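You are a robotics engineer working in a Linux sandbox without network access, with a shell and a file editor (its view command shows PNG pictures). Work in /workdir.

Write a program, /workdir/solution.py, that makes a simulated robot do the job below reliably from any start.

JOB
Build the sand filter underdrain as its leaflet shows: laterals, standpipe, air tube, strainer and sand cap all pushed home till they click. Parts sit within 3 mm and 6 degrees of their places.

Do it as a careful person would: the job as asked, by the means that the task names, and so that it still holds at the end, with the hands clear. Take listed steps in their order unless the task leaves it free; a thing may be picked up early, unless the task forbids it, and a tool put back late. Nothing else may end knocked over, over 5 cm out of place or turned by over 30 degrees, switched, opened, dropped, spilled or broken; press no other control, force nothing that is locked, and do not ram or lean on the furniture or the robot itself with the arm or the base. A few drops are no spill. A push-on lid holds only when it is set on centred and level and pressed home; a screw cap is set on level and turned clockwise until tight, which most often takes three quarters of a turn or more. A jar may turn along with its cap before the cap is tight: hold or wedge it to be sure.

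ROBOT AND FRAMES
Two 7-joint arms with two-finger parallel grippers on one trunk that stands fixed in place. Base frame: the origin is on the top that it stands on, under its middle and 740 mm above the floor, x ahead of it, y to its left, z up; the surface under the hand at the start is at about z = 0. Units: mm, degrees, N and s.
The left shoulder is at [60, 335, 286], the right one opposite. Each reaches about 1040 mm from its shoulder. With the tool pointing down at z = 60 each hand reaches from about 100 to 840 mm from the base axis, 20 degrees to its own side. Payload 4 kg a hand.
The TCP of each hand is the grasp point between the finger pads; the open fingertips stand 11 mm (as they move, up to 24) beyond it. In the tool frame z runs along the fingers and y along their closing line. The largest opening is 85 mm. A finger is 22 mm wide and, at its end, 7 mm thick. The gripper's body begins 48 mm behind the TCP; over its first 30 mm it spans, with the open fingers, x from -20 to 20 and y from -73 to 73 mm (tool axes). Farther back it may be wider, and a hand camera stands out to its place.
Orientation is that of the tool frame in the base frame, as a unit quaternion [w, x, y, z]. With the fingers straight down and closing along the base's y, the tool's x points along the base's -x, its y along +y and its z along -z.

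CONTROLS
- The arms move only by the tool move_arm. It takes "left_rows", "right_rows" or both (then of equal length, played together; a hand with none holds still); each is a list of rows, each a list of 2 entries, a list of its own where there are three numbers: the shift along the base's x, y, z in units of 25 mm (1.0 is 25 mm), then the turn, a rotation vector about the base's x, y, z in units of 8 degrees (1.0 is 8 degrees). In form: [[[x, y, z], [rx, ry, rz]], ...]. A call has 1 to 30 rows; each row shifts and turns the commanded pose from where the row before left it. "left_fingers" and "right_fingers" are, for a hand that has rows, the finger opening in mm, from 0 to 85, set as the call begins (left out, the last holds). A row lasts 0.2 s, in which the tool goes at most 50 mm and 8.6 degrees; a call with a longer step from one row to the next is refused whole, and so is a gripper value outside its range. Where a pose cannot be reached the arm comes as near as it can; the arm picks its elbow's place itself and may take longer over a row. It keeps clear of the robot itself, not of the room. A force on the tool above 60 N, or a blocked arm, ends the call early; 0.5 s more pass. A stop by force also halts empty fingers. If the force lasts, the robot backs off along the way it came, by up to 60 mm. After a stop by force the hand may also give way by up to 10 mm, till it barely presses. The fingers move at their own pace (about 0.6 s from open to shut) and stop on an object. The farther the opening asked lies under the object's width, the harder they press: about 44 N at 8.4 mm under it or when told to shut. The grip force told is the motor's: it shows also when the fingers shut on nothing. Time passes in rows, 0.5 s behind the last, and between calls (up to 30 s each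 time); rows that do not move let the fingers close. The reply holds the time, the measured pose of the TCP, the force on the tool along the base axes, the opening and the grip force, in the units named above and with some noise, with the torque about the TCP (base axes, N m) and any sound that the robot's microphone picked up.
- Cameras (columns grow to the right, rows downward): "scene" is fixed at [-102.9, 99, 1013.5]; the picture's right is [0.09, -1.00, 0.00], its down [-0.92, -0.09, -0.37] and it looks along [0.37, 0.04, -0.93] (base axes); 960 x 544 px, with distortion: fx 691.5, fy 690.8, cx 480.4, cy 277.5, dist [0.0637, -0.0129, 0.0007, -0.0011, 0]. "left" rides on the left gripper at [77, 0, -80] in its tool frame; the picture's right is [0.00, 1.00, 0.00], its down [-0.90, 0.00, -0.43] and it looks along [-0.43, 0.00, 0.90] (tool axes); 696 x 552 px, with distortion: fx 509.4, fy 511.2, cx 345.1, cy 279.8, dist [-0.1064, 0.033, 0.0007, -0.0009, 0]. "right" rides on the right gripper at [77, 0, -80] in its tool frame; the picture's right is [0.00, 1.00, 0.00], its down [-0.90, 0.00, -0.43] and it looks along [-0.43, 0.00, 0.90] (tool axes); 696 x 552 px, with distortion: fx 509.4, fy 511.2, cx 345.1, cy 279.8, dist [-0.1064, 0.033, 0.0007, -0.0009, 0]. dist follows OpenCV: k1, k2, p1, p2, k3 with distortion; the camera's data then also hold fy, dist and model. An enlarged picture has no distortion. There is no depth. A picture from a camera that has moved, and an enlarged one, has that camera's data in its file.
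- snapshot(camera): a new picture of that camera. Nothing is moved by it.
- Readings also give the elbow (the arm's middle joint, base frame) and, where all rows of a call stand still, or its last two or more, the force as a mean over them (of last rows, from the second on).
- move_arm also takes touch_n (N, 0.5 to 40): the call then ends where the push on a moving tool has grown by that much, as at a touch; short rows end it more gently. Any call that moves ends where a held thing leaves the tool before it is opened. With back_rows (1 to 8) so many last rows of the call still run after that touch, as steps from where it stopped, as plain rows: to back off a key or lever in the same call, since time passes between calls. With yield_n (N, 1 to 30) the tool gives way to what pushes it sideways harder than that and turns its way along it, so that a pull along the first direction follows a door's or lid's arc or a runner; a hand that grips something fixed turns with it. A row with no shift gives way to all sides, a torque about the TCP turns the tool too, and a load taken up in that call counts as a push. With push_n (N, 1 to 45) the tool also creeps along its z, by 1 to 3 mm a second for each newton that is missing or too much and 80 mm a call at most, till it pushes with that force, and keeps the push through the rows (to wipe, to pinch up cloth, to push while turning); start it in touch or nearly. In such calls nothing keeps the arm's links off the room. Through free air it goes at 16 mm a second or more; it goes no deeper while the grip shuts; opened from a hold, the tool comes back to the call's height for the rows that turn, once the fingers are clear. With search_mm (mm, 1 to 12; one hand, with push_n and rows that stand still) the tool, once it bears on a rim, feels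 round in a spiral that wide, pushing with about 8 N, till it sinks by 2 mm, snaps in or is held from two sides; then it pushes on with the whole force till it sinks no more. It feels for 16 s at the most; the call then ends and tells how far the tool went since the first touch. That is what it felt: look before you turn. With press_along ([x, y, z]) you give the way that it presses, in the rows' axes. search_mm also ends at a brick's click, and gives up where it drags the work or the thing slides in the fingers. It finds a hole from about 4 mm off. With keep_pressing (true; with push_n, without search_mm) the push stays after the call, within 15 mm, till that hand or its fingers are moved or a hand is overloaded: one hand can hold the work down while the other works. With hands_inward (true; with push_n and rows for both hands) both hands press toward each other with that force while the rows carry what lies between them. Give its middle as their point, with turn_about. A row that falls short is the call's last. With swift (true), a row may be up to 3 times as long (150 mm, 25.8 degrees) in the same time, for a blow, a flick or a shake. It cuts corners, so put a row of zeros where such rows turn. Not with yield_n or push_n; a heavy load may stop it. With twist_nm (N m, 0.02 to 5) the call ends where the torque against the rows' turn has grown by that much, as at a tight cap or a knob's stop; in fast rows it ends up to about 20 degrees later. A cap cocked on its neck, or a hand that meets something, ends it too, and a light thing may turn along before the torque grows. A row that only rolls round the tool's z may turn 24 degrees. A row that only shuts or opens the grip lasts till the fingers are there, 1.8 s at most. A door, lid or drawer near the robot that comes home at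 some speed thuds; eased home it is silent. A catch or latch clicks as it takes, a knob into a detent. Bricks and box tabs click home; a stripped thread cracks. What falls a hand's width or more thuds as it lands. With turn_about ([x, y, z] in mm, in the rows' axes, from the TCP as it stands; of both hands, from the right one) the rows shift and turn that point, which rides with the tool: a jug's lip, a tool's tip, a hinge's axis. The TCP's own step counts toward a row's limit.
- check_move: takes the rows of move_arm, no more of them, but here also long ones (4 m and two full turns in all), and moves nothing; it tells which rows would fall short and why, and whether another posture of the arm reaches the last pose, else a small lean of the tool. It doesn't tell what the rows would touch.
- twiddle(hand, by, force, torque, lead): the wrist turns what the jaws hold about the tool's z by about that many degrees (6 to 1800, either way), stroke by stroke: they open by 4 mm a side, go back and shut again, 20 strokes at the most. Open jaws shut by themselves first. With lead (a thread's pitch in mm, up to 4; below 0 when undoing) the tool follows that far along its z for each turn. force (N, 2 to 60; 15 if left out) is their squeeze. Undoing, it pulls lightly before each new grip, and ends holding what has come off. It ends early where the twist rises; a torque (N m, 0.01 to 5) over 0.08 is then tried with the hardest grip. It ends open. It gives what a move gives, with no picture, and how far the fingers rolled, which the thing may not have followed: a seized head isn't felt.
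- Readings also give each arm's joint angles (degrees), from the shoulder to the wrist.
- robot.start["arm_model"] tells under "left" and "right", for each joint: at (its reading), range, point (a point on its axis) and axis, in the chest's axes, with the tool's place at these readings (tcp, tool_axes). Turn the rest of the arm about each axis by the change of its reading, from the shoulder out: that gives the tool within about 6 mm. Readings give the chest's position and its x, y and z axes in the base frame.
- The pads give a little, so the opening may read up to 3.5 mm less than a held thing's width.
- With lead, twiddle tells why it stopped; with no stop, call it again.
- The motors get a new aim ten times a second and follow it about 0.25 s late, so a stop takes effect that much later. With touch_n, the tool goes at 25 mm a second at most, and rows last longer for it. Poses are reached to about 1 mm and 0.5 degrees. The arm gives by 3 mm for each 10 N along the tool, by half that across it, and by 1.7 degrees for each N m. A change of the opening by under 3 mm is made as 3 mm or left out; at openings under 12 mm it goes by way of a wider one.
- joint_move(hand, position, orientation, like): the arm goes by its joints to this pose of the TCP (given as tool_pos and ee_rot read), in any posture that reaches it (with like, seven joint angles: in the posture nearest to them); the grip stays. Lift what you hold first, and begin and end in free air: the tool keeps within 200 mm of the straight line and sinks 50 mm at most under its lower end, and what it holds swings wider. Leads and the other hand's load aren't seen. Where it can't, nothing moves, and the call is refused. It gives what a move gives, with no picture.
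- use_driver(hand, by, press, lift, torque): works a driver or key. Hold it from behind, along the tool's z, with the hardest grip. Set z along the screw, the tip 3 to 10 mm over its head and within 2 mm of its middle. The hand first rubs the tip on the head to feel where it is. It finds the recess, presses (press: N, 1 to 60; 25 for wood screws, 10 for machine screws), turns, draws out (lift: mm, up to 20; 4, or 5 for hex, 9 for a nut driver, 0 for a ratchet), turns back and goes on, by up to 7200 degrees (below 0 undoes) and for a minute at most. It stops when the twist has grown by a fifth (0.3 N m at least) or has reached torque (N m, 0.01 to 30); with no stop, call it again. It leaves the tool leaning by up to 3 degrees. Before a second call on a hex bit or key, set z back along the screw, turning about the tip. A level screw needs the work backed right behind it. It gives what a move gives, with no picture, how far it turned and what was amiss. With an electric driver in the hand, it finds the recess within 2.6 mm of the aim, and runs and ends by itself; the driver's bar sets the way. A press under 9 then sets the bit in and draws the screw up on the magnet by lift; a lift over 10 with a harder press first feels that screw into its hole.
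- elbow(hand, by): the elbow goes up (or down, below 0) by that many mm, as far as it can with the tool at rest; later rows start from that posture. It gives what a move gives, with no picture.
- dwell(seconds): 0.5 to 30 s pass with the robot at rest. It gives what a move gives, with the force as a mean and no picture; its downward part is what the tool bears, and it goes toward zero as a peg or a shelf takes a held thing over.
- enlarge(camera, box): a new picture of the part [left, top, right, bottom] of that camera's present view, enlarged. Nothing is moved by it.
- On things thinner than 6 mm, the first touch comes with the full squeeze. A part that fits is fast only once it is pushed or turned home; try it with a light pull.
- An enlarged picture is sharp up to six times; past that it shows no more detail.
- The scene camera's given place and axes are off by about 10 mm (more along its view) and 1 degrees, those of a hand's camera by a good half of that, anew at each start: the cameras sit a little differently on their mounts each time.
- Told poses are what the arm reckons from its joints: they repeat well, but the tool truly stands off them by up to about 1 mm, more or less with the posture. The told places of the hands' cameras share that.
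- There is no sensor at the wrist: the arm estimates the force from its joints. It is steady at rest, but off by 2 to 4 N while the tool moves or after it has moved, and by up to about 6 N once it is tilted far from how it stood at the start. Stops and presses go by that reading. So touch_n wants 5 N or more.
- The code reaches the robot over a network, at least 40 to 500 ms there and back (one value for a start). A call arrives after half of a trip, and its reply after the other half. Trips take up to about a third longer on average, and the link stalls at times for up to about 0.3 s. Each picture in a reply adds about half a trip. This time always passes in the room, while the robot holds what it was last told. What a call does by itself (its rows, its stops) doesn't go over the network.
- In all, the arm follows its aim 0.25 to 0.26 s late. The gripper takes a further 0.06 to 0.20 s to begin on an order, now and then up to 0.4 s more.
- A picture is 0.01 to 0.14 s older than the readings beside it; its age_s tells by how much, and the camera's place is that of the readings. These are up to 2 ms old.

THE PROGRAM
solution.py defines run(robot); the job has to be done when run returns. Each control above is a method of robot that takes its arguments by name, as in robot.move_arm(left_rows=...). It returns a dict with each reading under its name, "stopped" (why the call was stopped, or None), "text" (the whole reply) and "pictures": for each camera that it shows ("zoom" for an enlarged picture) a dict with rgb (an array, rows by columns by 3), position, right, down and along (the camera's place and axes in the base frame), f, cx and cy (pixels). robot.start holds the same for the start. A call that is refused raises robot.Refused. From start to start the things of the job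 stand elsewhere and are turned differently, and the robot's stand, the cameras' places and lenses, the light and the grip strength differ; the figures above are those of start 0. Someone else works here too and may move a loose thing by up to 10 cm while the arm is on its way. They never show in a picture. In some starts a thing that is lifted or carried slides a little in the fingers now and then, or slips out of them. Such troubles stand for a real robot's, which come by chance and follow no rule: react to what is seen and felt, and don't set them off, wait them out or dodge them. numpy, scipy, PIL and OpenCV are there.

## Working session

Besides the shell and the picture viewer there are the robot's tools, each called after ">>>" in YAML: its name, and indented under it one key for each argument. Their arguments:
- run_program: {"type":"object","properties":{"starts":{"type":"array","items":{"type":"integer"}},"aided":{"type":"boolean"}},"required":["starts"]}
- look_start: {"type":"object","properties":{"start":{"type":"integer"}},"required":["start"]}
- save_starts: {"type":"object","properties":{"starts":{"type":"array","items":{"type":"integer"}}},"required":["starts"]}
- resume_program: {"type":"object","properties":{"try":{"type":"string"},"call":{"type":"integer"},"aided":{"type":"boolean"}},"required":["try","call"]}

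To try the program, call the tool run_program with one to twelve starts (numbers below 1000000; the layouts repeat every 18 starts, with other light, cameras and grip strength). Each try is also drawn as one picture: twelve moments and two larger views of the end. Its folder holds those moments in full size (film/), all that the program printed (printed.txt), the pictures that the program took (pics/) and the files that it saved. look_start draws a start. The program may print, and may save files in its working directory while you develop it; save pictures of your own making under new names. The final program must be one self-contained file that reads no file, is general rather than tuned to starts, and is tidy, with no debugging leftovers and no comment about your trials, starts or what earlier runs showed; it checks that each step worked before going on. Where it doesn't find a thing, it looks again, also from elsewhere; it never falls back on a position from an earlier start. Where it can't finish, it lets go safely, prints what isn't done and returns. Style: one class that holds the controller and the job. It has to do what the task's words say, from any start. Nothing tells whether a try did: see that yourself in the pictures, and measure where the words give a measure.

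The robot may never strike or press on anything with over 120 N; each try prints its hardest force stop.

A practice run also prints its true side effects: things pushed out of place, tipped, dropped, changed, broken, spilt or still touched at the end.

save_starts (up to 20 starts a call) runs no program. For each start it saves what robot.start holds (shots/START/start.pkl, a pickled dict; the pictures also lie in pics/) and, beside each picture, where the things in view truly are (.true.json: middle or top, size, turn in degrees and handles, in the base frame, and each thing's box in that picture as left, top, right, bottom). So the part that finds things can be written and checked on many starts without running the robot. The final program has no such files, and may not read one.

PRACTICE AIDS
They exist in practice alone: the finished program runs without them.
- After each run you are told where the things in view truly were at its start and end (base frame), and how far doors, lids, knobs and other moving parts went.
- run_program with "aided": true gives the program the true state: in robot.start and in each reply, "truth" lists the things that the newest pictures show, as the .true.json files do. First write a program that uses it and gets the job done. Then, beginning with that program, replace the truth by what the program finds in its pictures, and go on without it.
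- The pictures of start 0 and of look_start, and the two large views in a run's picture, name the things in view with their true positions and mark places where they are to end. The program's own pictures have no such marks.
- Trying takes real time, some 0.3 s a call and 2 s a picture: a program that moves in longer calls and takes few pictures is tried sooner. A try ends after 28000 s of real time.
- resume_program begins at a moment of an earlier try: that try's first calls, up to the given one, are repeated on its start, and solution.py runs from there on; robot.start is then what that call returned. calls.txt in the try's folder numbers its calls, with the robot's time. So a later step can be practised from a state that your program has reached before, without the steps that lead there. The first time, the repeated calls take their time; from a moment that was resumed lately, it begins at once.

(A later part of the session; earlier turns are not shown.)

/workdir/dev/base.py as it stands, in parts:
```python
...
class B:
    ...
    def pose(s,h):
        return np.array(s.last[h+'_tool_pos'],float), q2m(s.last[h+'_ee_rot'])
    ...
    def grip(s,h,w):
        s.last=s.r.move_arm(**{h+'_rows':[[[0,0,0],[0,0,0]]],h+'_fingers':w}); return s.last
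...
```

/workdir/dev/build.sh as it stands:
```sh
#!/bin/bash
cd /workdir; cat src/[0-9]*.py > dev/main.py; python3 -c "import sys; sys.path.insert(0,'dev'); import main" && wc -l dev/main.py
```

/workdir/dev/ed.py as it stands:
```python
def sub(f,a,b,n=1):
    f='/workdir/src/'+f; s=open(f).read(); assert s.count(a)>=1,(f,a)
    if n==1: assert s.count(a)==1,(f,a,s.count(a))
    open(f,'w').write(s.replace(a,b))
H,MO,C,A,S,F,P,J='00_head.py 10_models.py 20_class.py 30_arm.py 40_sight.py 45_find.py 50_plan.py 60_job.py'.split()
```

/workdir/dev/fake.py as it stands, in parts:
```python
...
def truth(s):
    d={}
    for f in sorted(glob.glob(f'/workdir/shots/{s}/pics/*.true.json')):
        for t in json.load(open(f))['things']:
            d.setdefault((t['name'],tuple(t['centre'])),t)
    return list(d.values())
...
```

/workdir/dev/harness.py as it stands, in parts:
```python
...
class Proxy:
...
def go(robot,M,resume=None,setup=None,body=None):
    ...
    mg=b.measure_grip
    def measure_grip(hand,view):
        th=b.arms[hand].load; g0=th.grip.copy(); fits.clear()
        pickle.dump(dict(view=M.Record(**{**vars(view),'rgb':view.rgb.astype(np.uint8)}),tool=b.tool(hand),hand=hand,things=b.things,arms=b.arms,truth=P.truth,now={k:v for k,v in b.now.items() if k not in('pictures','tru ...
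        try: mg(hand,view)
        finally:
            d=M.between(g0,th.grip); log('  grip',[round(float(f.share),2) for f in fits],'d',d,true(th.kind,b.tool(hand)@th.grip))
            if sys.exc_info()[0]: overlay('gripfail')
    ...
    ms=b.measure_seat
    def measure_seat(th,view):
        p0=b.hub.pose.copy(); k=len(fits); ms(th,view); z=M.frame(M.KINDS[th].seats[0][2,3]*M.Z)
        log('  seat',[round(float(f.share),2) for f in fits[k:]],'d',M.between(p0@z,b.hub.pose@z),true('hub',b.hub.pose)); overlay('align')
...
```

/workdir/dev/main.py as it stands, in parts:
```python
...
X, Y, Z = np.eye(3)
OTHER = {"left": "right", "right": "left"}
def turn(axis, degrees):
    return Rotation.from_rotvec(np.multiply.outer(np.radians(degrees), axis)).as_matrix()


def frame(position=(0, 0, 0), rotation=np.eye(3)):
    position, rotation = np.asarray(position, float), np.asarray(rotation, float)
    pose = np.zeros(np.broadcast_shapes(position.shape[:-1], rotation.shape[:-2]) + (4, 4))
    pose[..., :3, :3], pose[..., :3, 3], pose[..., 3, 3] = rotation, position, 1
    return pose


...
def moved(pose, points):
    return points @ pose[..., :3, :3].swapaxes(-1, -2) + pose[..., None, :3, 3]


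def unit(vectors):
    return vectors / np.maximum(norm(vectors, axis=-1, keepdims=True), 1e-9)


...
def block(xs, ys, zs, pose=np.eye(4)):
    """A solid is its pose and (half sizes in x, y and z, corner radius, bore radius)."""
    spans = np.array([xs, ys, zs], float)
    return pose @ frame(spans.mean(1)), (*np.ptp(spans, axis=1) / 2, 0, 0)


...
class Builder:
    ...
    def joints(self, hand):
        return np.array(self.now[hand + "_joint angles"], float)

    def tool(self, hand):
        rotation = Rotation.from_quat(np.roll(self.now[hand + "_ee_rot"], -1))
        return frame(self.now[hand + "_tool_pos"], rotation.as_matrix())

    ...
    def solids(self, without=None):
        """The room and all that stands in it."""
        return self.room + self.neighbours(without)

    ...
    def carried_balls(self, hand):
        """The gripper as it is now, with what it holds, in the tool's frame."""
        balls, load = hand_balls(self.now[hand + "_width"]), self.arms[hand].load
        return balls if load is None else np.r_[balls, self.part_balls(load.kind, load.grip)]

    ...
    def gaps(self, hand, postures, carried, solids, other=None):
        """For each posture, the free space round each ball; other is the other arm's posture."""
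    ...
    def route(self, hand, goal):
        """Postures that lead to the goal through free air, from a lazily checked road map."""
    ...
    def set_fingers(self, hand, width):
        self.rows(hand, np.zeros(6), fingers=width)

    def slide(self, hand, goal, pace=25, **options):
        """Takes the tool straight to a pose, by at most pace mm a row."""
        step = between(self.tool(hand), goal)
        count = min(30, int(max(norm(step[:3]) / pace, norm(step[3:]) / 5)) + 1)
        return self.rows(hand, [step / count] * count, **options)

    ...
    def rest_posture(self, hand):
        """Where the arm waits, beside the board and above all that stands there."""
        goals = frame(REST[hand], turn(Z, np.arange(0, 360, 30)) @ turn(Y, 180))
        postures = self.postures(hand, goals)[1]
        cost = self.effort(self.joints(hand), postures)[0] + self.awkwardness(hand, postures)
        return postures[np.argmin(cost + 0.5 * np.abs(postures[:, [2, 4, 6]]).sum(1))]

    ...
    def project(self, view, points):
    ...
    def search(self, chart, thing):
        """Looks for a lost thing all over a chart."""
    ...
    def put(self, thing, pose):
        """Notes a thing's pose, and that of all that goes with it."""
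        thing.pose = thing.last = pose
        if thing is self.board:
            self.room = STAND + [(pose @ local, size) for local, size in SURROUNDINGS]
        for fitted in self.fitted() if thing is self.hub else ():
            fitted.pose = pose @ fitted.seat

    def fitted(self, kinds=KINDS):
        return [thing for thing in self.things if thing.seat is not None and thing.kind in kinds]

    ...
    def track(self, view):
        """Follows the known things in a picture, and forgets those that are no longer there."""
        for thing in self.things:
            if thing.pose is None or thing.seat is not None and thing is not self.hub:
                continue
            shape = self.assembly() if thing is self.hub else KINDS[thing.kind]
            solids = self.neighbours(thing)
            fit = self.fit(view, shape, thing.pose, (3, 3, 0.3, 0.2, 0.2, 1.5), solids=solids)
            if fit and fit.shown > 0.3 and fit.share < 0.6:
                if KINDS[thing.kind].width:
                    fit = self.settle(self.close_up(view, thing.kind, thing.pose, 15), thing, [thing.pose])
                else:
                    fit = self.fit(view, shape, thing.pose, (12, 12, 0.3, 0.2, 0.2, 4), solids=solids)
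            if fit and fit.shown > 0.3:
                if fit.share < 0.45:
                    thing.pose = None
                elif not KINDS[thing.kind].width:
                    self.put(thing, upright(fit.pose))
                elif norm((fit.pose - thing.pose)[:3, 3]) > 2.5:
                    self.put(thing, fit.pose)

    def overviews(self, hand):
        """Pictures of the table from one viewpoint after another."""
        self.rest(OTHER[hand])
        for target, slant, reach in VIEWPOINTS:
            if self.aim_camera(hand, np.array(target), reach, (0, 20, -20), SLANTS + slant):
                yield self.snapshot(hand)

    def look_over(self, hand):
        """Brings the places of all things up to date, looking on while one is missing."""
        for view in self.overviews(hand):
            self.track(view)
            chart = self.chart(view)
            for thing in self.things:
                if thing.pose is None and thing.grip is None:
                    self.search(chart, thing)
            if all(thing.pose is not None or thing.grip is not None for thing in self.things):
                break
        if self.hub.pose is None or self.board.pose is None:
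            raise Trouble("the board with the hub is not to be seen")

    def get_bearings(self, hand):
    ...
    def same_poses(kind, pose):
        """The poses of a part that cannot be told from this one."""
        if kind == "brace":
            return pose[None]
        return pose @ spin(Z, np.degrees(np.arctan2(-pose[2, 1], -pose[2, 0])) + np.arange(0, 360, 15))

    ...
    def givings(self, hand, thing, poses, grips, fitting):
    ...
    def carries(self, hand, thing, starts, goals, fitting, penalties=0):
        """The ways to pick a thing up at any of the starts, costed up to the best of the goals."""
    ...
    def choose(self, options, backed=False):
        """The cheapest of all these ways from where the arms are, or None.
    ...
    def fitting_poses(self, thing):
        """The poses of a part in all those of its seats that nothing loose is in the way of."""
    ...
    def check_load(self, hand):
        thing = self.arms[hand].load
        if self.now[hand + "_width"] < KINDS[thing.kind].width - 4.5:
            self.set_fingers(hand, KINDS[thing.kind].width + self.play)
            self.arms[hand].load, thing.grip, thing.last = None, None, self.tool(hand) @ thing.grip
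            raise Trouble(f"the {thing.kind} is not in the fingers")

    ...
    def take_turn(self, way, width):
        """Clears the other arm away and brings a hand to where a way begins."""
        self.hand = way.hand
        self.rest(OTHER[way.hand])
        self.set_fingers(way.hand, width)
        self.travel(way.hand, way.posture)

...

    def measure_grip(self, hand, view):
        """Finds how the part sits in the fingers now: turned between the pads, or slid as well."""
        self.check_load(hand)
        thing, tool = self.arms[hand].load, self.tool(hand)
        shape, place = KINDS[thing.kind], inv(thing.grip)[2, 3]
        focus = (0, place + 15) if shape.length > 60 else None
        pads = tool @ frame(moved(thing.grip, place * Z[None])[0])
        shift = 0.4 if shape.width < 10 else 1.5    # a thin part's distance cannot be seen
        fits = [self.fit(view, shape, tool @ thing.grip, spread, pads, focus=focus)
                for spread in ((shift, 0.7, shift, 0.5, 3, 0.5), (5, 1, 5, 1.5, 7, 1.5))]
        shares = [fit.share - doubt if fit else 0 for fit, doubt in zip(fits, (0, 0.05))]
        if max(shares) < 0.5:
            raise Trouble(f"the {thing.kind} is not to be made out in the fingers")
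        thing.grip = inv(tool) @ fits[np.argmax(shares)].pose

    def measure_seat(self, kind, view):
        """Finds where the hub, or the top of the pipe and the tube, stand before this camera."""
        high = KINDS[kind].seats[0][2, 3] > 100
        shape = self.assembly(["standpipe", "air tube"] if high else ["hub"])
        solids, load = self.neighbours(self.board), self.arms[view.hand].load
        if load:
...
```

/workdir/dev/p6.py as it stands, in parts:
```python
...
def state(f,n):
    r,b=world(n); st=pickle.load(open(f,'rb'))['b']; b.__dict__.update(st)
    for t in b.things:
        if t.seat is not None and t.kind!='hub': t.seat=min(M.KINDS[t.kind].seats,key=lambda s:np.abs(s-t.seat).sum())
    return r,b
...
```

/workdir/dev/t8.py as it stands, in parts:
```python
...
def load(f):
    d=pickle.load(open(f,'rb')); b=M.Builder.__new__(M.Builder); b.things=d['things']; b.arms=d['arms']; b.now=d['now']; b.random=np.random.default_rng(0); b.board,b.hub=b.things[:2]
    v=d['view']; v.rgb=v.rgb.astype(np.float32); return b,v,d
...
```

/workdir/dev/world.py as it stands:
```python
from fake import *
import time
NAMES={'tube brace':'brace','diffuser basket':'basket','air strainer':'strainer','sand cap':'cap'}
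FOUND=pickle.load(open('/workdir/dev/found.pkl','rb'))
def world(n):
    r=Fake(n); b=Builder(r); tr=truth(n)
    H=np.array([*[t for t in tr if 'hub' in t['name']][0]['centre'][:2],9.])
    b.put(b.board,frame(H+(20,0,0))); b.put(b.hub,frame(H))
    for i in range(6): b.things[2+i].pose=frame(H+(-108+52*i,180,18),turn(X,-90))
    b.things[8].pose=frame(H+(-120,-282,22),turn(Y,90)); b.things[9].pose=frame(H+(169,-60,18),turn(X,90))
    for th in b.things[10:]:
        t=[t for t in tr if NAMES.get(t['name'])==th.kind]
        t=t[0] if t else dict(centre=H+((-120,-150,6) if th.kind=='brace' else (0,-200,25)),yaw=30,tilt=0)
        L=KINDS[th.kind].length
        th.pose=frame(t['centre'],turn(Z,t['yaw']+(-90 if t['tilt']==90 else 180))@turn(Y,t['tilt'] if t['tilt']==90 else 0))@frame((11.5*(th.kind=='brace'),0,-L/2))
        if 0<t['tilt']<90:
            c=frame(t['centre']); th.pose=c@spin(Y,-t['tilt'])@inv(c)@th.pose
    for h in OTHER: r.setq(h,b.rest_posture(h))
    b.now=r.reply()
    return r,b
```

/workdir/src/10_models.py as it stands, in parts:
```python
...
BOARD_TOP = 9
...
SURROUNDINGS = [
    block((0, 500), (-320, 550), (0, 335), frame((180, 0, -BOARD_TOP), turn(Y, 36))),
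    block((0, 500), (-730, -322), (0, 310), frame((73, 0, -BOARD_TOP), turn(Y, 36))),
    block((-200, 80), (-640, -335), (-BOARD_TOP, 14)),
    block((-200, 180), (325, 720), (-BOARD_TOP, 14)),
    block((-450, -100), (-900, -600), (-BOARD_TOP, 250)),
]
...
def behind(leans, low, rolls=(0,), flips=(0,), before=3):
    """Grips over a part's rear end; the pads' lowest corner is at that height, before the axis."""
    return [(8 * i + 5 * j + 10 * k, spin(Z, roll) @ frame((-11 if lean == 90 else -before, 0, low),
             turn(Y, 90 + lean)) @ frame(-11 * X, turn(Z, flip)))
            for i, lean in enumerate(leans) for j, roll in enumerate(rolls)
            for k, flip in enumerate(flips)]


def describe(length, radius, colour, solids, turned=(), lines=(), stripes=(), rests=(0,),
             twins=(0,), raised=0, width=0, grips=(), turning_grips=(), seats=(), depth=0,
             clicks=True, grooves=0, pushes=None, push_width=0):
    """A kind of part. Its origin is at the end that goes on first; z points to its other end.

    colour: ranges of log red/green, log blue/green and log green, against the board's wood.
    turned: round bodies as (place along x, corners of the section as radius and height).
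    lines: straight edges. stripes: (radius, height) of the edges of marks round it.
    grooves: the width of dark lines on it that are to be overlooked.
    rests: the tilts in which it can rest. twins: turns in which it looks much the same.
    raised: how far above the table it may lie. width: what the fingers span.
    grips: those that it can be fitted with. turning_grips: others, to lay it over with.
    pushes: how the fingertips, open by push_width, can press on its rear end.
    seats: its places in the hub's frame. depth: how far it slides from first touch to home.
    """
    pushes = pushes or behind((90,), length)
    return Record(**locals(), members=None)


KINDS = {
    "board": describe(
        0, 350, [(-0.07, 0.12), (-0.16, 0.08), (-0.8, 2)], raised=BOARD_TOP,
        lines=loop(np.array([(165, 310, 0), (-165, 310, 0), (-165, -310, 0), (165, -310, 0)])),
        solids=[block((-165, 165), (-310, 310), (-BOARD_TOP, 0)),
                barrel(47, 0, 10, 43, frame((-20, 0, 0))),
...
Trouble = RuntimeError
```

```bash
cd /workdir/dev; cat fake.py; cat > p8.py <<'E'
from p6 import *
r,b=state('../runs/022_start122/dbg/state_0973.pkl',14)
th=b.things[-3]; print(th.kind,th.pose[:3,3],b.hub.pose[:3,3])
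starts,goals=b.same_poses(th.kind,th.pose),b.fitting_poses(th)
opts=[b.carries(h,th,starts,goals,True) for h in OTHER]
for o in opts: print(o.hand,len(o.cost),np.sort(o.cost)[:5])
way=b.choose(opts); print(way.hand,way.posture,way.cost)
b.take_turn(way,67); b.slide(way.hand,way.pose@way.grip); b.set_fingers(way.hand,53)
b.arms[way.hand].load,th.grip,th.pose=th,inv(way.grip),None; b.slide(way.hand,frame(50*Z)@b.tool(way.hand))
print(b.joints(way.hand),b.tool(way.hand))
g=b.gaps(way.hand,b.joints(way.hand)[None],b.carried_balls(way.hand),b.solids())[0]; print(np.sort(g)[:8],np.argsort(g)[:8],len(g))
w2=b.choose([b.givings(way.hand,th,goals,way.grip[None],True)]); print(w2.posture,w2.cost)
g=b.gaps(way.hand,w2.posture[None],b.carried_balls(way.hand),b.solids())[0]; print(np.sort(g)[:8],np.argsort(g)[:8])
for k in range(4):
  for goal in (w2.posture,b.rest_posture(way.hand)):
    t=time.time()
    try: print(len(b.route(way.hand,goal)),time.time()-t)
    except Trouble as e: print(e,time.time()-t)
E
python3 p8.py
```

```text
"""kinematic stand-in for the robot, for planner tests"""
import pickle, json, glob, numpy as np, copy
import main as M
from main import *
np.set_printoptions(precision=1, suppress=True, linewidth=170)
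def truth(s):
    d={}
    for f in sorted(glob.glob(f'/workdir/shots/{s}/pics/*.true.json')):
        for t in json.load(open(f))['things']:
            d.setdefault((t['name'],tuple(t['centre'])),t)
    return list(d.values())
class Fake:
    class Refused(Exception): pass
    def __init__(s,n):
        s.start=pickle.load(open(f'/workdir/shots/{n}/start.pkl','rb')); s.state={k:v for k,v in s.start.items() if k!='pictures'}
        s.k=Builder(s); s.t=0; s.calls=0
    def setq(s,h,q):
        T=s.k.forward(h,np.array([q],float))[0][0]
        s.state[h+'_joint angles']=list(q); s.state[h+'_tool_pos']=T[:3,3].tolist(); s.state[h+'_ee_rot']=np.roll(Rotation.from_matrix(T[:3,:3]).as_quat(),1).tolist()
    def reply(s):
        s.calls+=1; s.state['stopped']=None; s.state['time_s']=s.t; s.k.now=dict(s.state); return dict(s.state)
    def joint_move(s,hand,position,orientation,like):
        s.t+=0.9+np.abs(np.array(like)-s.state[hand+'_joint angles']).max()/20; s.setq(hand,like); return s.reply()
    def dwell(s,seconds): s.t+=seconds; return s.reply()
    def move_arm(s,**kw):
        for h in OTHER:
            if h+'_fingers' in kw: s.state[h+'_width']=kw[h+'_fingers']
            q=np.array(s.state[h+'_joint angles'],float); T=s.k.forward(h,q[None])[0][0]
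            for sh,r in kw.get(h+'_rows',[]):
                T=frame(T[:3,3]+25*np.array(sh),Rotation.from_rotvec(8*np.array(r),degrees=True).as_matrix()@T[:3,:3]); q=s.k.follow(h,q[None],T[None])[0][0]; s.t+=0.2
            s.setq(h,q)
        s.t+=0.7; return s.reply()
basket [ 92.1 106.3  26.4] [274.3 110.7   8.8]
left 10 [137.8 175.7 178.3 183.9 185.1]
right 0 []
left [143.9  37.    0.1 130.6  37.4  51.4 168.5] 175.0837491462147
[140.5  36.3   4.4 136.5  44.3  45.1 167.7] [[  0.7   0.1   0.7  52.2]
 [  0.3  -1.   -0.1 102.4]
 [  0.6   0.3  -0.7  83.3]
 [  0.    0.    0.    1. ]]
[18.7 19.1 20.2 23.1 32.  32.5 32.5 33.7] [36 40 39 38 35 29 30 31] 81
[ 87.3   9.3   0.1 102.8  40.6  97.8  52.2] 43.530410516551115
[35.5 40.  40.  40.  40.  40.  40.  40. ] [79  0  2  1  4  5  6  3]
3 3.26645827293396
3 7.517244577407837
4 6.179707288742065
the left arm finds no free way 8.09946322441101
3 7.84225606918335
3 4.706827640533447
3 3.0957071781158447
the left arm finds no free way 9.227407217025757
```

```bash
cd /workdir; rm -rf src_v2; cp -r src src_v2; cd dev; python3 - <<'E'
from world import *
for n in range(18):
    tr=truth(n); B=[t for t in tr if 'board' in t['name']][0]['centre']
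    print(n,B,[(t['name'][:22],(np.array(t['centre'])-[B[0],B[1],0]).tolist()) for t in tr if 'leaflet' in t['name'] or 'box' in t['name']])
E
cat ov.py; grep -h "drive" ../runs/022_start1*/log.txt | grep -v -E "lateral|PRESS|air tube" | cut -c1-260 | sort -k4,4 | awk '{$1="";$2="";print}' | cut -c1-200
```

```text
0 [340.0, 110.0, 14.0] [('underdrain leaflet', [279.0, -100.0, 133.0]), ('vacuum head leaflet', [279.0, 330.0, 133.0])]
1 [340.0, 60.0, 14.0] [('underdrain leaflet', [279.0, -100.0, 133.0]), ('vacuum head leaflet', [279.0, 330.0, 133.0])]
2 [290.0, 60.0, 14.0] [('underdrain leaflet', [279.0, -100.0, 133.0]), ('vacuum head leaflet', [279.0, 330.0, 133.0])]
3 [340.0, 60.0, 14.0] [('vacuum head leaflet', [279.0, 330.0, 133.0]), ('underdrain leaflet', [279.0, -100.0, 133.0])]
import pickle,sys,numpy as np,cv2
sys.path.insert(0,'/workdir/dev'); import main as M
V=pickle.load(open('/workdir/runs/024_start0/V.pkl','rb'))
b=M.Builder.__new__(M.Builder); b.eye=lambda v:v.e
def draw(k,solids):
    v=M.Record(e=V[k]['eye'],**V[k]); img=cv2.imread(f'/workdir/runs/024_start0/v{k}.png')
    for pose,size in solids:
        c=M.moved(pose,M.CORNERS*size[:3])
        for i in range(8):
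            for j in range(i):
                if np.abs(M.CORNERS[i]-M.CORNERS[j]).sum()==2:
                    P=np.linspace(c[i],c[j],120); P=P[M.moved(M.inv(v.e),P)[:,2]>50]; s=M.moved(M.inv(v.e),P); P=P[(np.abs(s[:,:2]/s[:,2:])<.9).all(1)]
                    for p in b.project(v,P) if len(P) else []: cv2.circle(img,tuple(np.rint(p).astype(int)),1,(0,0,255),-1)
    cv2.imwrite(f'/tmp/o{k}.png',img)
if __name__=='__main__':
    S=[(M.frame((340,110,9))@p,s) for p,s in M.SURROUNDINGS]
    for k in range(len(V)): draw(k,S)
    seen={}
    for v in V:
        for t in v['truth']:
            if t['name'] not in seen and not any(w in t['name'] for w in('lateral','tube','cap','hub','strainer','basket','standpipe')): seen[t['name']]=1; print(t['name'],t.get('centre'),t.get('size'),t.get('yaw'),t.get('foot_top_z'))
  drive basket v right silent end -2.1/11 str 50 : 74.9/-0(0.5,2) 72.2/0(0.5,3) -2.1/6(0.4,3) -2.1/9(0.4,2) -2.1/11(0.6,2) -2.0/-0(0.1,2)
  drive basket v right silent end 0.0/11 str 89 : 75.1/0(0.2,1) 72.3/-0(0.2,1) 0.1/4(0.3,2) 0.0/6(0.2,2) 0.0/9(0.5,2) 0.0/11(0.3,2) 1.9/1(0.3,1)
  drive basket v left silent end 0.3/11 str 61 : 75.7/1(1.0,2) 72.7/1(0.4,2) 0.4/6(0.6,1) 0.3/11(0.6,2) 1.3/1(0.8,1)
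  drive basket v right silent end 0.5/10 str 53 : 74.2/2(0.2,2) 73.2/2(0.1,2) 58.0/4(0.4,1) 49.6/2(0.2,1) 0.6/4(0.3,1) 0.5/6(0.1,1) 0.5/10(0.0,1) 1.2/-0(0.6,1)
  drive basket v right silent end -0.3/13 str 48 : 75.9/1(0.3,1) 73.3/1(0.1,2) 72.2/1(0.5,1) -0.2/7(0.5,1) -0.3/9(0.7,1) -0.2/13(0.7,1) 0.2/1(0.6,1)
  drive basket v left silent end -0.2/13 str 59 : 75.6/1(0.3,2) 74.5/2(0.2,1) 73.6/2(0.3,1) 0.1/4(0.2,1) -0.1/7(0.7,1) -0.1/9(0.6,0) -0.2/13(0.6,1) 0.6/1(0.4,0)
  drive basket v right silent end 0.4/10 str 50 : 74.8/1(0.2,2) 74.1/0(0.2,1) 0.5/6(0.7,1) 0.4/7(0.8,2) 0.4/10(0.6,2) 1.6/1(0.6,1)
  drive basket v right silent end -0.1/10 str 51 : 74.5/1(0.3,1) 72.0/1(0.9,2) -0.2/5(0.3,2) -0.1/10(0.4,2) -0.2/3(0.3,3)
  drive basket v right silent end 0.4/10 str 52 : 74.1/-0(0.4,0) 0.6/4(0.6,1) 0.5/8(0.7,1) 0.5/10(0.7,2) 0.7/1(0.8,1)
  drive brace v left silent end -0.3/11 str 52 : 88.5/-0(0.4,0) 85.8/-1(0.3,1) 83.8/-0(0.8,1) -0.3/8(1.2,1) -0.3/11(0.9,0) 0.9/-1(0.9,1)
  drive brace v left silent end -0.1/12 str 51 : 86.5/-0(0.3,0) 84.5/0(0.5,1) -0.1/6(0.5,0) -0.1/12(0.5,0) 1.0/-1(0.5,0)
  drive brace v right silent end -0.3/9 str 54 : 88.0/-2(0.4,2) 85.2/-0(0.2,2) -0.3/5(0.9,1) -0.3/9(0.8,1) 1.6/-1(0.8,2)
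  drive brace v right silent end -0.0/11 str 57 : 86.5/-1(0.6,2) 84.0/0(0.5,2) 0.1/4(0.3,0) -0.0/7(0.4,1) -0.0/11(0.4,1) 1.1/-2(1.0,3)
  drive brace v right silent end 0.3/11 str 60 : 87.2/0(0.5,1) 85.0/-0(0.7,1) 0.4/6(0.3,1) 0.3/7(0.1,1) 0.3/11(0.4,2) 1.0/-1(0.4,2)
  drive brace v left silent end -0.1/13 str 50 : 88.5/1(0.3,1) 86.7/1(0.3,2) 85.0/1(0.4,1) 0.0/5(0.4,1) -0.1/8(0.4,1) -0.1/13(0.7,2) 1.0/2(0.5,1)
  drive brace v right silent end -0.3/12 str 53 : 86.8/0(0.6,1) 84.2/-1(0.2,2) -0.2/6(0.5,1) -0.3/8(0.5,1) -0.3/12(0.4,2) 0.4/-0(0.6,2)
  drive brace v right silent end -0.2/11 str 57 : 88.6/-1(0.6,1) 86.7/1(1.0,2) 84.8/-0(0.7,1) -0.2/7(0.1,0) -0.2/7(0.2,1) -0.2/11(0.2,2) 0.8/-1(0.9,0)
  drive brace v right silent end 0.2/9 str 50 : 87.0/1(0.5,0) 84.8/0(0.6,1) 0.3/7(0.9,0) 0.3/9(1.0,0) 2.1/-0(0.9,1)
  drive brace v right silent end -0.0/10 str 53 : 86.4/-1(0.8,1) 84.0/-0(0.6,1) 0.1/4(0.5,1) 0.0/6(0.5,2) 0.0/10(0.6,2) 0.9/0(1.1,2)
  drive cap v right CLICK end -1.9/23 str 89 : 15.1/1(0.7,2) 10.4/4(0.8,3) 7.6/3(0.2,2) 2.6/4(0.7,3) 0.4/4(0.6,3) -0.8/6(0.7,3) -0.8/9(0.7,4) -0.9/13(1.1,4) -0.9/15(0.6,3) -1.0/19(1.0,6) -1.1/23(1.0,6
  drive cap v right CLICK end -0.4/23 str 89 : 15.7/-0(0.6,1) 12.9/-1(0.3,1) 1.2/4(0.2,0) 1.1/7(0.5,0) 1.0/11(0.6,1) 1.0/14(0.4,0) 0.8/18(0.6,0) 0.8/22(1.1,1) -0.4/23(0.3,2) -0.2/-4(0.6,0)
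  drive cap v left CLICK end -0.0/23 str 61 : 15.6/2(0.5,2) 13.2/2(0.2,2) 1.6/4(0.2,1) 1.4/10(0.3,2) 1.3/14(0.6,2) 1.1/21(0.3,2) 0.0/23(0.7,2) 0.1/2(0.6,1)
  drive cap v right CLICK end -6.3/26 str 3534 : 17.6/0(0.6,1) 15.3/-1(0.2,1) 13.4/-0(0.2,1) 1.0/4(0.3,2) 1.0/8(0.4,1) 1.2/13(0.6,2) 1.2/15(0.6,2) 1.0/20(0.8,2) -0.2/24(1.2,2) -1.8/24(0.8,2) -4.6/25(0
  drive cap v right CLICK end 0.4/22 str 86 : 17.3/1(1.0,1) 14.9/1(0.2,1) 12.9/0(0.3,0) 1.4/7(0.5,1) 1.3/11(0.4,1) 1.2/16(0.6,1) 1.2/19(0.7,2) 0.4/22(0.4,2) 0.4/-1(0.5,2)
  drive cap v right CLICK end -0.7/29 str 3168 : 17.1/1(0.4,2) 14.9/2(0.5,2) 12.4/2(0.9,2) 1.5/8(1.1,2) 1.5/12(0.9,3) 1.4/15(1.3,1) 1.3/20(1.4,2) 1.4/23(1.4,1) 1.2/28(1.5,1) -0.7/29(1.2,1) -0.6/2(1.6,
  drive cap v right CLICK end 0.4/23 str 2791 : 15.5/0(1.0,2) 13.1/1(0.5,1) 1.9/4(0.4,1) 1.9/8(0.6,1) 1.8/13(0.2,1) 1.9/15(0.9,2) 1.8/18(0.6,1) 1.7/21(0.7,2) 0.4/23(0.6,1) 0.8/-1(1.1,2)
  drive cap v right CLICK end 0.2/23 str 6582 : 17.2/-2(0.2,2) 15.2/0(0.2,1) 12.6/0(0.1,1) 1.5/6(0.4,1) 1.5/9(0.3,0) 1.4/13(0.8,1) 1.3/17(0.8,0) 1.3/19(0.6,1) 0.2/23(0.4,2) 0.3/-1(0.1,1)
  drive cap v right CLICK end 1.6/26 str 4209 : 15.1/0(1.1,0) 13.0/1(0.7,2) 3.0/4(0.4,1) 2.9/8(0.5,1) 2.8/12(0.2,1) 2.8/15(0.6,1) 2.8/20(1.0,2) 2.7/23(0.8,1) 1.6/26(0.3,1) 1.7/1(0.3,0)
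  drive standpipe v right CLICK end 0.1/29 str 57 : 26.3/2(0.2,0) 24.1/4(0.1,1) 21.3/3(0.0,0) 1.4/4(0.7,1) 1.4/8(0.7,2) 1.3/13(0.8,2) 1.2/16(0.9,4) 1.2/21(0.8,4) 1.0/24(1.0,4) 0.2/29(1.1,6) 0.5/-2(0.9
  drive standpipe v right CLICK end 0.3/22 str 53 : 23.9/-2(0.5,2) 21.5/-2(0.2,2) 1.3/6(0.6,1) 1.2/11(0.7,2) 1.2/15(0.9,2) 1.3/21(0.7,2) 0.3/22(0.8,4) 0.4/-5(0.9,1)
  drive standpipe v right CLICK end 0.7/27 str 58 : 24.2/1(0.6,1) 21.9/0(0.5,1) 1.9/7(0.2,1) 1.8/13(0.3,2) 1.7/16(0.4,2) 1.7/22(0.4,2) 1.6/25(0.6,3) 0.7/27(0.4,2) 0.8/-0(0.6,1)
  drive standpipe v right CLICK end 0.1/20 str 57 : 24.5/0(0.2,2) 22.6/-1(0.1,1) 1.3/7(0.4,0) 1.3/11(0.8,1) 1.3/16(0.8,1) 0.1/20(0.4,1) 0.2/-2(0.6,2)
  drive standpipe v right CLICK end 0.8/21 str 53 : 24.5/-1(0.4,1) 21.6/-1(0.6,1) 1.9/4(0.6,2) 2.0/8(0.6,3) 1.9/12(0.7,4) 1.8/18(0.5,4) 0.8/21(0.7,5) 1.1/-3(0.8,1)
  drive standpipe v right CLICK end 1.5/23 str 52 : 25.0/3(0.4,1) 23.2/2(0.4,3) 2.5/9(0.5,1) 2.4/13(0.6,2) 2.2/18(0.5,3) 1.5/23(0.5,3) 1.5/-1(0.5,4)
  drive standpipe v right CLICK end 1.1/27 str 53 : 24.4/-0(0.6,1) 22.1/0(0.8,0) 2.5/5(0.5,0) 2.4/10(0.5,1) 2.2/15(0.6,2) 2.2/19(0.5,3) 2.2/23(0.4,3) 1.1/27(0.3,7) 1.1/1(0.1,2)
  drive standpipe v right CLICK end 0.5/35 str 57 : 26.4/-1(0.5,1) 23.7/-1(0.5,1) 1.9/4(0.5,2) 1.8/8(0.6,2) 1.7/14(0.6,4) 1.7/18(0.6,4) 1.5/24(1.1,6) 1.6/27(1.6,5) 1.4/31(1.5,4) 0.6/35(1.6,5) 0.9/-3(1
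  drive standpipe v right CLICK end 1.1/39 str 57 : 24.6/-1(0.3,0) 23.1/-1(0.1,1) 2.5/5(0.4,1) 2.4/9(0.4,2) 2.3/14(0.5,2) 2.3/17(0.5,3) 2.3/21(0.6,2) 2.2/26(0.6,3) 2.1/32(1.0,5) 2.1/35(0.8,3) 1.2/39(0
  drive standpipe v right CLICK end 0.3/30 str 60 : 24.4/3(0.4,2) 21.5/2(0.2,2) 1.5/5(0.1,2) 1.4/9(0.2,2) 1.3/14(0.6,1) 1.3/17(0.8,1) 1.2/23(0.7,2) 1.1/27(0.7,1) 0.3/30(0.5,2) 0.3/-1(0.6,4)
  drive strainer v left CLICK end 0.8/11 str 42 : 11.5/1(0.5,2) 10.0/1(0.8,1) 1.7/6(0.3,2) 0.9/11(0.7,3) 1.4/-1(0.4,1)
  drive strainer v right CLICK end 1.5/14 str 54 : 11.4/1(0.1,0) 9.2/0(0.3,1) 2.4/6(0.3,2) 2.3/9(0.5,1) 1.4/14(0.7,2) 1.5/1(0.8,2)
  drive strainer v left CLICK end 1.3/6 str 56 : 12.1/2(0.6,2) 9.1/1(0.2,1) 1.4/6(0.7,1) 1.5/1(1.0,2)
  drive strainer v right CLICK end 1.0/14 str 52 : 13.6/1(0.4,2) 11.1/1(0.9,0) 8.8/-1(0.5,1) 2.1/7(0.4,2) 2.0/11(0.6,1) 1.0/14(0.3,2) 1.0/1(0.7,1)
  drive strainer v left CLICK end 0.9/10 str 56 : 12.1/-0(0.2,1) 9.6/0(0.2,1) 2.3/6(0.6,1) 1.1/10(0.6,1) 1.3/-3(0.4,1)
  drive strainer v left CLICK end 0.6/12 str 46 : 13.5/1(0.1,1) 10.9/1(0.3,1) 9.9/5(0.7,1) 6.3/2(0.6,2) 1.6/4(0.5,3) 1.4/9(0.8,4) 0.6/12(1.0,5) 0.7/2(1.2,2)
  drive strainer v right CLICK end 1.4/14 str 8800 : 11.2/0(0.4,3) 8.7/2(0.3,1) 2.7/4(0.2,1) 2.6/7(0.4,2) 2.5/10(0.4,2) 1.4/14(0.4,3) 1.5/2(0.5,2)
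  drive strainer v right CLICK end 1.3/12 str 54 : 12.1/3(0.6,1) 9.6/2(0.3,3) 2.7/4(0.3,3) 2.5/8(0.7,3) 1.4/12(0.6,2) 1.4/2(0.6,1)
  drive strainer v right CLICK end 1.7/13 str 5874 : 11.6/1(0.6,2) 9.3/1(0.4,1) 2.9/4(0.3,1) 2.8/7(0.1,1) 2.6/11(0.5,1) 1.7/13(0.0,1) 1.7/2(0.1,1)Traceback (most recent call last):
  File "<stdin>", line 3, in <module>
IndexError: list index out of range
```

```bash
cd /workdir/dev; python3 - <<'E'
from ed import *
# surroundings
sub(MO,'''    block((0, 500), (-320, 550), (0, 335), frame((180, 0, -BOARD_TOP), turn(Y, 36))),
    block((0, 500), (-730, -322), (0, 310), frame((73, 0, -BOARD_TOP), turn(Y, 36))),
''','''    block((0, 500), (-320, 550), (0, 320), frame((175, 0, -BOARD_TOP), turn(Y, 30))),
    block((0, 500), (-720, -322), (0, 295), frame((73, 0, -BOARD_TOP), turn(Y, 30))),
    block((0, 500), (-1100, -705), (0, 295), frame((-15, 0, -BOARD_TOP), turn(Y, 32))),
''')
sub(MO,'block((-450, -100), (-900, -600), (-BOARD_TOP, 250)),','block((-450, -60), (-900, -600), (-BOARD_TOP, 250)),')
sub(F,'''        if thing is self.board:
            self.room''','''        if thing is self.board and self.fitted() == [self.hub]:
            self.room''')
# never lose the board, keep the hub
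sub(F,'''                if fit.share < 0.45:
                    thing.pose = None
''','''                if fit.share < 0.45:
                    thing.pose = thing.pose if thing is self.board else None
''')
sub(F,'''        for view in self.overviews(hand):
            self.track(view)
            chart = self.chart(view)
            for thing in self.things:
                if thing.pose is None and thing.grip is None:
                    self.search(chart, thing)
            if all(thing.pose is not None or thing.grip is not None for thing in self.things):
                break
        if self.hub.pose is None or self.board.pose is None:
            raise Trouble("the board with the hub is not to be seen")
''','''        hub_seen = False
        for view in self.overviews(hand):
            self.track(view)
            chart = self.chart(view)
            for thing in self.things:
                if thing.pose is None:
                    self.search(chart, thing)
            hub_seen |= self.hub.pose is not None
            self.put(self.hub, self.hub.last)
            if hub_seen and all(thing.pose is not None for thing in self.things):
                break
        if not hub_seen:
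            raise Trouble("the hub is not to be seen")
''')
# thin tube: the wide fit only as a last resort
sub(J,'''        shift = 0.4 if shape.width < 10 else 1.5    # a thin part's distance cannot be seen
        fits = [self.fit(view, shape, tool @ thing.grip, spread, pads, focus=focus)
                for spread in ((shift, 0.7, shift, 0.5, 3, 0.5), (5, 1, 5, 1.5, 7, 1.5))]
        shares = [fit.share - doubt if fit else 0 for fit, doubt in zip(fits, (0, 0.05))]
        if max(shares) < 0.5:
            raise Trouble(f"the {thing.kind} is not to be made out in the fingers")
        thing.grip = inv(tool) @ fits[np.argmax(shares)].pose
''','''        shift, doubt = (0.4, 0.25) if shape.thin else (1.5, 0.05)
        fits = [self.fit(view, shape, tool @ thing.grip, spread, pads, focus=focus)
                for spread in ((shift, 0.7, shift, 0.5, 3, 0.5), (5, 1, 5, 1.5, 7, 1.5))]
        shares = np.array([fit.share if fit else 0 for fit in fits])
        best = np.argmax(shares - (0, doubt))
        if shares[best] < 0.5:
            raise Trouble(f"the {thing.kind} is not to be made out in the fingers")
        thing.grip = inv(tool) @ fits[best].pose
''')
sub(MO,'''    pushes = pushes or behind((90,), length)
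''','''    pushes = pushes or behind((90,), length)
    thin = radius < 6    # a picture hardly tells how far off it is
''')
E
cd ..; bash dev/build.sh; cat > dev/t9.py <<'E'
from t8 import *
for f in sorted(glob.glob('../runs/022_start*/dbg/0*.pkl')):
    d=pickle.load(open(f,'rb'))
    th=d['arms'][d['hand']].load
    if th.kind!='air tube': continue
    b,v,d=load(f); th=b.arms[d['hand']].load; tool=d['tool']; shape=M.KINDS['air tube']; place=M.inv(th.grip)[2,3]
    P=tool@th.grip
    if P[2,2]<.9: continue
    t=[t for t in d['truth'] if t['name']=='air tube' and 'centre' in t]
    pads=tool@M.frame(M.moved(th.grip,place*M.Z[None])[0])
    out=f[8:20]+f[-8:-4]+f' true tilt {t[0]["tilt"]} prior {np.degrees(np.arccos(P[2,2])):.1f} err {M.moved(P,116*M.Z[None])[0]-t[0]["centre"]}'
    fit=b.fit(v,shape,P,(.4,.7,.4,.5,3,.5),pads,focus=(0,place+15))
    # apparent width along the tube
    ws=[]
    for z in (8,25,45,65):
        eye=b.eye(v)[:3,3]; T=fit.pose; c=M.moved(T,np.array([[0,0,z]]))[0]; side=M.unit(np.cross(T[:3,2],c-eye)); s=np.arange(-7,7.01,0.02); prof=0
        for dz in (-3,-2,-1,0,1,2,3):
            px=b.project(v,c+dz*T[:3,2]+s[:,None]*side).astype(np.float32); prof=prof+cv2.remap(v.rgb,px[None],None,cv2.INTER_CUBIC)[0]/7
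        g=np.linalg.norm(np.gradient(cv2.GaussianBlur(prof[:,None],None,8)[:,0],axis=0),axis=1)
        ws.append(s[np.argmax(g*(s>2.5)*(s<5.5))]-s[np.argmax(g*(s<-2.5)*(s>-5.5))])
    print(out,np.array(ws),'ray',M.unit(fit.pose[:3,3]-eye),round(np.linalg.norm(fit.pose[:3,3]-eye)))
E
cd dev; python3 t9.py
```

```text
1572 dev/main.py
022_start1120737 true tilt 0 prior 0.5 err [1.16 0.21 0.07] [8.92 8.92 8.9  9.46] ray [ 0.8  -0.22 -0.55] 134
022_start1120742 true tilt 2 prior 0.3 err [ 2.47 -0.6  -0.02] [8.   9.2  9.24 9.5 ] ray [ 0.82 -0.23 -0.53] 134
022_start1120754 true tilt 2 prior 0.4 err [ 1.73 -0.94  0.55] [7.98 9.4  9.44 9.52] ray [ 0.83 -0.23 -0.51] 134
022_start1120766 true tilt 1 prior 0.6 err [ 2.21 -1.05 -0.48] [8.02 8.12 8.14 8.2 ] ray [ 0.82 -0.22 -0.53] 135
022_start1130694 true tilt 0 prior 0.1 err [ 0.61 -0.54  0.29] [7.38 7.9  8.04 7.58] ray [ 0.71 -0.43 -0.56] 142
022_start1130699 true tilt 1 prior 0.6 err [ 1.72 -0.74  0.68] [7.5  7.5  8.02 7.58] ray [ 0.71 -0.43 -0.55] 143
022_start1140694 true tilt 3 prior 0.8 err [ 2.53 -1.65  3.21] [7.76 7.84 7.92 7.4 ] ray [ 0.75 -0.41 -0.52] 153
022_start1140699 true tilt 0 prior 0.5 err [ 0.19 -0.96 -0.68] [7.54 8.06 8.14 8.14] ray [ 0.72 -0.4  -0.57] 160
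022_start1160722 true tilt 0 prior 0.2 err [-0.01  0.1  -0.44] [9.4  9.32 9.44 9.48] ray [ 0.82 -0.24 -0.52] 144
022_start1160727 true tilt 1 prior 0.0 err [ 0.02  0.89 -0.38] [8.22 8.68 8.8  8.86] ray [ 0.83 -0.24 -0.51] 144
022_start1180627 true tilt 0 prior 0.6 err [0.64 0.21 0.55] [8.6  8.72 8.84 9.12] ray [ 0.83 -0.2  -0.51] 150
022_start1180632 true tilt 0 prior 0.3 err [ 0.83 -0.56  0.21] [8.04 9.44 9.46 9.52] ray [ 0.84 -0.2  -0.51] 150
022_start1190630 true tilt 0 prior 0.5 err [0.72 0.3  0.84] [7.48 7.42 7.6  7.74] ray [ 0.71 -0.46 -0.53] 149
022_start1190635 true tilt 3 prior 0.2 err [ 0.99 -0.18 -5.09] [8.02 8.36 8.3  7.8 ] ray [ 0.69 -0.44 -0.58] 158
022_start1190648 true tilt 3 prior 0.5 err [ 0.24 -0.69 -1.23] [7.62 7.62 7.62 7.7 ] ray [ 0.68 -0.45 -0.58] 151
022_start1200740 true tilt 0 prior 0.4 err [ 0.34 -0.34 -1.2 ] [8.2  8.12 8.04 8.12] ray [ 0.79 -0.21 -0.57] 146
022_start1200745 true tilt 1 prior 0.2 err [ 0.46  0.16 -0.45] [8.1  8.06 7.96 8.1 ] ray [ 0.8  -0.21 -0.56] 145
022_start1210650 true tilt 0 prior 0.2 err [ 0.38  0.39 -0.55] [9.26 9.3  9.18 9.34] ray [ 0.81 -0.23 -0.53] 160
022_start1210655 true tilt 1 prior 0.5 err [ 0.36  0.68 -0.38] [8.18 9.5  9.44 9.5 ] ray [ 0.81 -0.23 -0.55] 159
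022_start1220692 true tilt 0 prior 0.3 err [0.86 0.87 1.34] [8.6  8.62 8.66 8.7 ] ray [ 0.82 -0.25 -0.51] 148
022_start1220697 true tilt 4 prior 0.5 err [-2.03  0.14 -2.83] [8.26 7.98 8.7  8.86] ray [ 0.78 -0.24 -0.57] 154
022_start1220711 true tilt 4 prior 0.7 err [-2.24 -0.45 -2.39] [8.22 8.74 8.64 8.58] ray [ 0.78 -0.24 -0.57] 153
022_start1220727 true tilt 6 prior 0.5 err [-8.67  1.88  8.37] [8.44 8.26 7.98 7.82] ray [ 0.79 -0.24 -0.56] 144
022_start1220741 true tilt 5 prior 0.6 err [-8.57  1.92  8.22] [7.94 8.54 8.5  8.48] ray [ 0.8  -0.24 -0.55] 144
022_start1220753 true tilt 8 prior 0.7 err [-16.17   4.79   7.49] [7.6  7.48 7.26 7.14] ray [ 0.73 -0.23 -0.65] 143
022_start1220767 true tilt 3 prior 0.5 err [-3.11  0.25 -1.33] [8.2  8.   7.98 8.02] ray [ 0.78 -0.25 -0.58] 154
022_start1220780 true tilt 3 prior 0.4 err [-3.11  0.01 -0.97] [8.16 7.82 7.98 7.86] ray [ 0.78 -0.25 -0.58] 154
022_start1220793 true tilt 3 prior 0.3 err [-2.2   0.43 -1.8 ] [8.22 8.92 8.86 8.64] ray [ 0.78 -0.25 -0.57] 154
022_start1220848 true tilt 0 prior 0.2 err [0.34 0.14 0.79] [8.82 8.9  8.92 9.08] ray [ 0.83 -0.2  -0.51] 148
022_start1220853 true tilt 4 prior 0.1 err [-2.97  0.19 -2.73] [8.3  8.82 8.92 9.08] ray [ 0.8  -0.19 -0.57] 154
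022_start1220867 true tilt 4 prior 0.2 err [-2.43  0.21 -2.9 ] [8.28 9.22 9.2  9.22] ray [ 0.8  -0.19 -0.57] 154
022_start1220881 true tilt 4 prior 0.5 err [-3.11 -0.26 -2.64] [8.26 9.56 9.46 9.36] ray [ 0.8  -0.19 -0.57] 153
022_start1220894 true tilt 4 prior 0.7 err [-2.62  0.16 -3.15] [8.24 7.98 8.26 8.6 ] ray [ 0.8  -0.2  -0.57] 153
022_start1250665 true tilt 0 prior 0.1 err [ 0.5  -0.97  0.06] [7.44 7.66 7.68 7.74] ray [ 0.76 -0.45 -0.47] 161
022_start1250670 true tilt 3 prior 0.1 err [ 1.58 -1.1  -5.29] [7.9  8.4  8.3  8.18] ray [ 0.73 -0.44 -0.53] 168
022_start1250683 true tilt 2 prior 0.2 err [ 2.02 -1.58 -0.59] [7.64 8.14 8.1  7.68] ray [ 0.74 -0.45 -0.51] 161
```

```bash
cd /workdir/dev; python3 - <<'E'
from ed import *
s=open('/workdir/src/'+J).read()
a=s.index('    def measure_grip('); b=s.index('    def measure_seat(')
s=s[:a]+'''    def measure_grip(self, hand, view):
        """Finds how the part sits in the fingers now: turned between the pads, or slid as well.

        A picture hardly tells how far off a thin part is, so that is taken to slide only endwise.
        """
        self.check_load(hand)
        thing, tool = self.arms[hand].load, self.tool(hand)
        shape, place = KINDS[thing.kind], inv(thing.grip)[2, 3]
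        focus = (0, place + 15) if shape.length > 60 else None
        lean = np.degrees(np.arctan2(thing.grip[0, 2], thing.grip[2, 2]))
        pads = tool @ frame(moved(thing.grip, place * Z[None])[0], turn(Y, lean))
        spreads = ([(0.1, 0.7, 1.5, 0.5, 0.1, 0.5), (0.1, 1, 5, 1.5, 0.1, 1.5)] if shape.thin else
                   [(1.5, 0.7, 1.5, 0.5, 3, 0.5), (5, 1, 5, 1.5, 7, 1.5)])
        fits = [self.fit(view, shape, tool @ thing.grip, spread, pads, focus=focus) for spread in spreads]
        shares = [fit.share - doubt if fit else 0 for fit, doubt in zip(fits, (0, 0.05))]
        if max(shares) < 0.5:
            raise Trouble(f"the {thing.kind} is not to be made out in the fingers")
        thing.grip = inv(tool) @ fits[np.argmax(shares)].pose

'''+s[b:]
open('/workdir/src/'+J,'w').write(s)
sub(MO,'''    thin = radius < 6    # a picture hardly tells how far off it is
''','''    thin = radius < 6
''')
E
cd ..; bash dev/build.sh; cat > dev/t9.py <<'E'
from t8 import *
for f in sorted(glob.glob('../runs/0[12]*/dbg/0*.pkl')):
    try: d=pickle.load(open(f,'rb'))
    except Exception: continue
    if 'arms' not in d: continue
    th=d['arms'][d['hand']].load
    if th is None or th.kind!='air tube' or not '022_' in f: continue
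    b,v,d=load(f); th=b.arms[d['hand']].load; tool=d['tool']; shape=M.KINDS['air tube']; place=M.inv(th.grip)[2,3]
    P=tool@th.grip
    if P[2,2]<.9: continue
    t=[t for t in d['truth'] if t['name']=='air tube' and 'centre' in t]
    if t[0]['tilt']>0 and '114' not in f: continue
    out=f[8:20]+f[-8:-4]+f' true tilt {t[0]["tilt"]} prior {np.degrees(np.arccos(P[2,2])):.1f} err {M.moved(P,116*M.Z[None])[0]-t[0]["centre"]}'
    fs=[]; ft=b.fit
    def fit(*a,**k): r=ft(*a,**k); fs.append(r); return r
    b.fit=fit; b.measure_grip(d['hand'],v)
    for r in fs: P=r.pose; out+=f' | {r.share:.2f} {np.degrees(np.arccos(P[2,2])):.1f} err {M.moved(P,116*M.Z[None])[0]-t[0]["centre"]}'
    # with an endwise slide of 7 mm
    for s in (7,-7):
        th.grip=th.grip@M.frame(s*M.Z); b.measure_grip(d['hand'],v); out+=f' slid {(M.moved(tool@th.grip,116*M.Z[None])[0]-t[0]["centre"])[2]:.1f} {fs[-2].share:.2f} {fs[-1].share:.2f}'
    print(out)
E
cd dev; python3 t9.py
```

```text
1575 dev/main.py
022_start1120737 true tilt 0 prior 0.5 err [1.16 0.21 0.07] | 0.95 0.4 err [ 1.01 -0.29 -1.79] | 0.95 0.4 err [ 1.01 -0.3  -1.82] slid 5.1 0.91 0.95 slid -1.8 0.95 0.95
022_start1130694 true tilt 0 prior 0.1 err [ 0.61 -0.54  0.29] | 0.93 0.1 err [ 0.53 -0.69 -1.25] | 0.93 0.1 err [ 0.52 -0.71 -1.29] slid 5.4 0.90 0.90 slid -1.3 0.93 0.93
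022_start1140694 true tilt 3 prior 0.8 err [ 2.53 -1.65  3.21] | 0.89 0.8 err [ 2.48 -1.74  2.47] | 0.89 0.8 err [ 2.48 -1.72  2.45] slid 8.8 0.86 0.86 slid 2.4 0.88 0.89
022_start1140699 true tilt 0 prior 0.5 err [ 0.19 -0.96 -0.68] | 0.90 0.5 err [ 0.3  -0.77 -0.73] | 0.91 0.5 err [ 0.29 -0.78 -0.73] slid 6.4 0.88 0.89 slid -0.7 0.91 0.91
022_start1160722 true tilt 0 prior 0.2 err [-0.01  0.1  -0.44] | 0.93 0.2 err [ 0.18  0.8  -0.92] | 0.93 0.3 err [ 0.17  0.76 -0.94] slid 5.0 0.88 0.89 slid -0.9 0.92 0.93
022_start1180627 true tilt 0 prior 0.6 err [0.64 0.21 0.55] | 0.95 0.4 err [ 0.58 -0.05 -0.44] | 0.95 0.4 err [ 0.58 -0.06 -0.45] slid 4.8 0.90 0.95 slid -0.5 0.95 0.95
022_start1180632 true tilt 0 prior 0.3 err [ 0.83 -0.56  0.21] | 0.96 0.3 err [ 0.83 -0.55  0.22] | 0.96 0.3 err [ 0.83 -0.55  0.22] slid 7.1 0.91 0.91 slid 0.2 0.96 0.96
022_start1190630 true tilt 0 prior 0.5 err [0.72 0.3  0.84] | 0.87 0.6 err [ 0.27 -0.55 -1.16] | 0.87 0.6 err [ 0.26 -0.57 -1.2 ] slid 4.7 0.84 0.84 slid -1.3 0.87 0.87
022_start1200740 true tilt 0 prior 0.4 err [ 0.34 -0.34 -1.2 ] | 0.95 0.3 err [ 0.4   0.02 -2.17] | 0.95 0.3 err [ 0.41  0.03 -2.18] slid 4.3 0.90 0.89 slid -2.1 0.95 0.95
022_start1210650 true tilt 0 prior 0.2 err [ 0.38  0.39 -0.55] | 0.94 0.2 err [ 0.44  0.59 -0.02] | 0.94 0.2 err [ 0.44  0.58 -0.  ] slid 6.2 0.91 0.94 slid -0.0 0.94 0.94
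022_start1220692 true tilt 0 prior 0.3 err [0.86 0.87 1.34] | 0.92 0.3 err [ 0.38 -0.8   0.13] | 0.92 0.3 err [ 0.38 -0.84  0.12] slid 6.5 0.88 0.88 slid 0.0 0.92 0.92
022_start1220848 true tilt 0 prior 0.2 err [0.34 0.14 0.79] | 0.92 0.3 err [ 0.08 -1.03  0.11] | 0.92 0.3 err [ 0.08 -1.05  0.1 ] slid 6.2 0.87 0.88 slid 0.0 0.92 0.92
022_start1250665 true tilt 0 prior 0.1 err [ 0.5  -0.97  0.06] | 0.85 0.1 err [ 0.28 -1.38 -0.63] | 0.85 0.0 err [ 0.31 -1.33 -0.64] slid 5.9 0.81 0.85 slid -0.7 0.85 0.85
```

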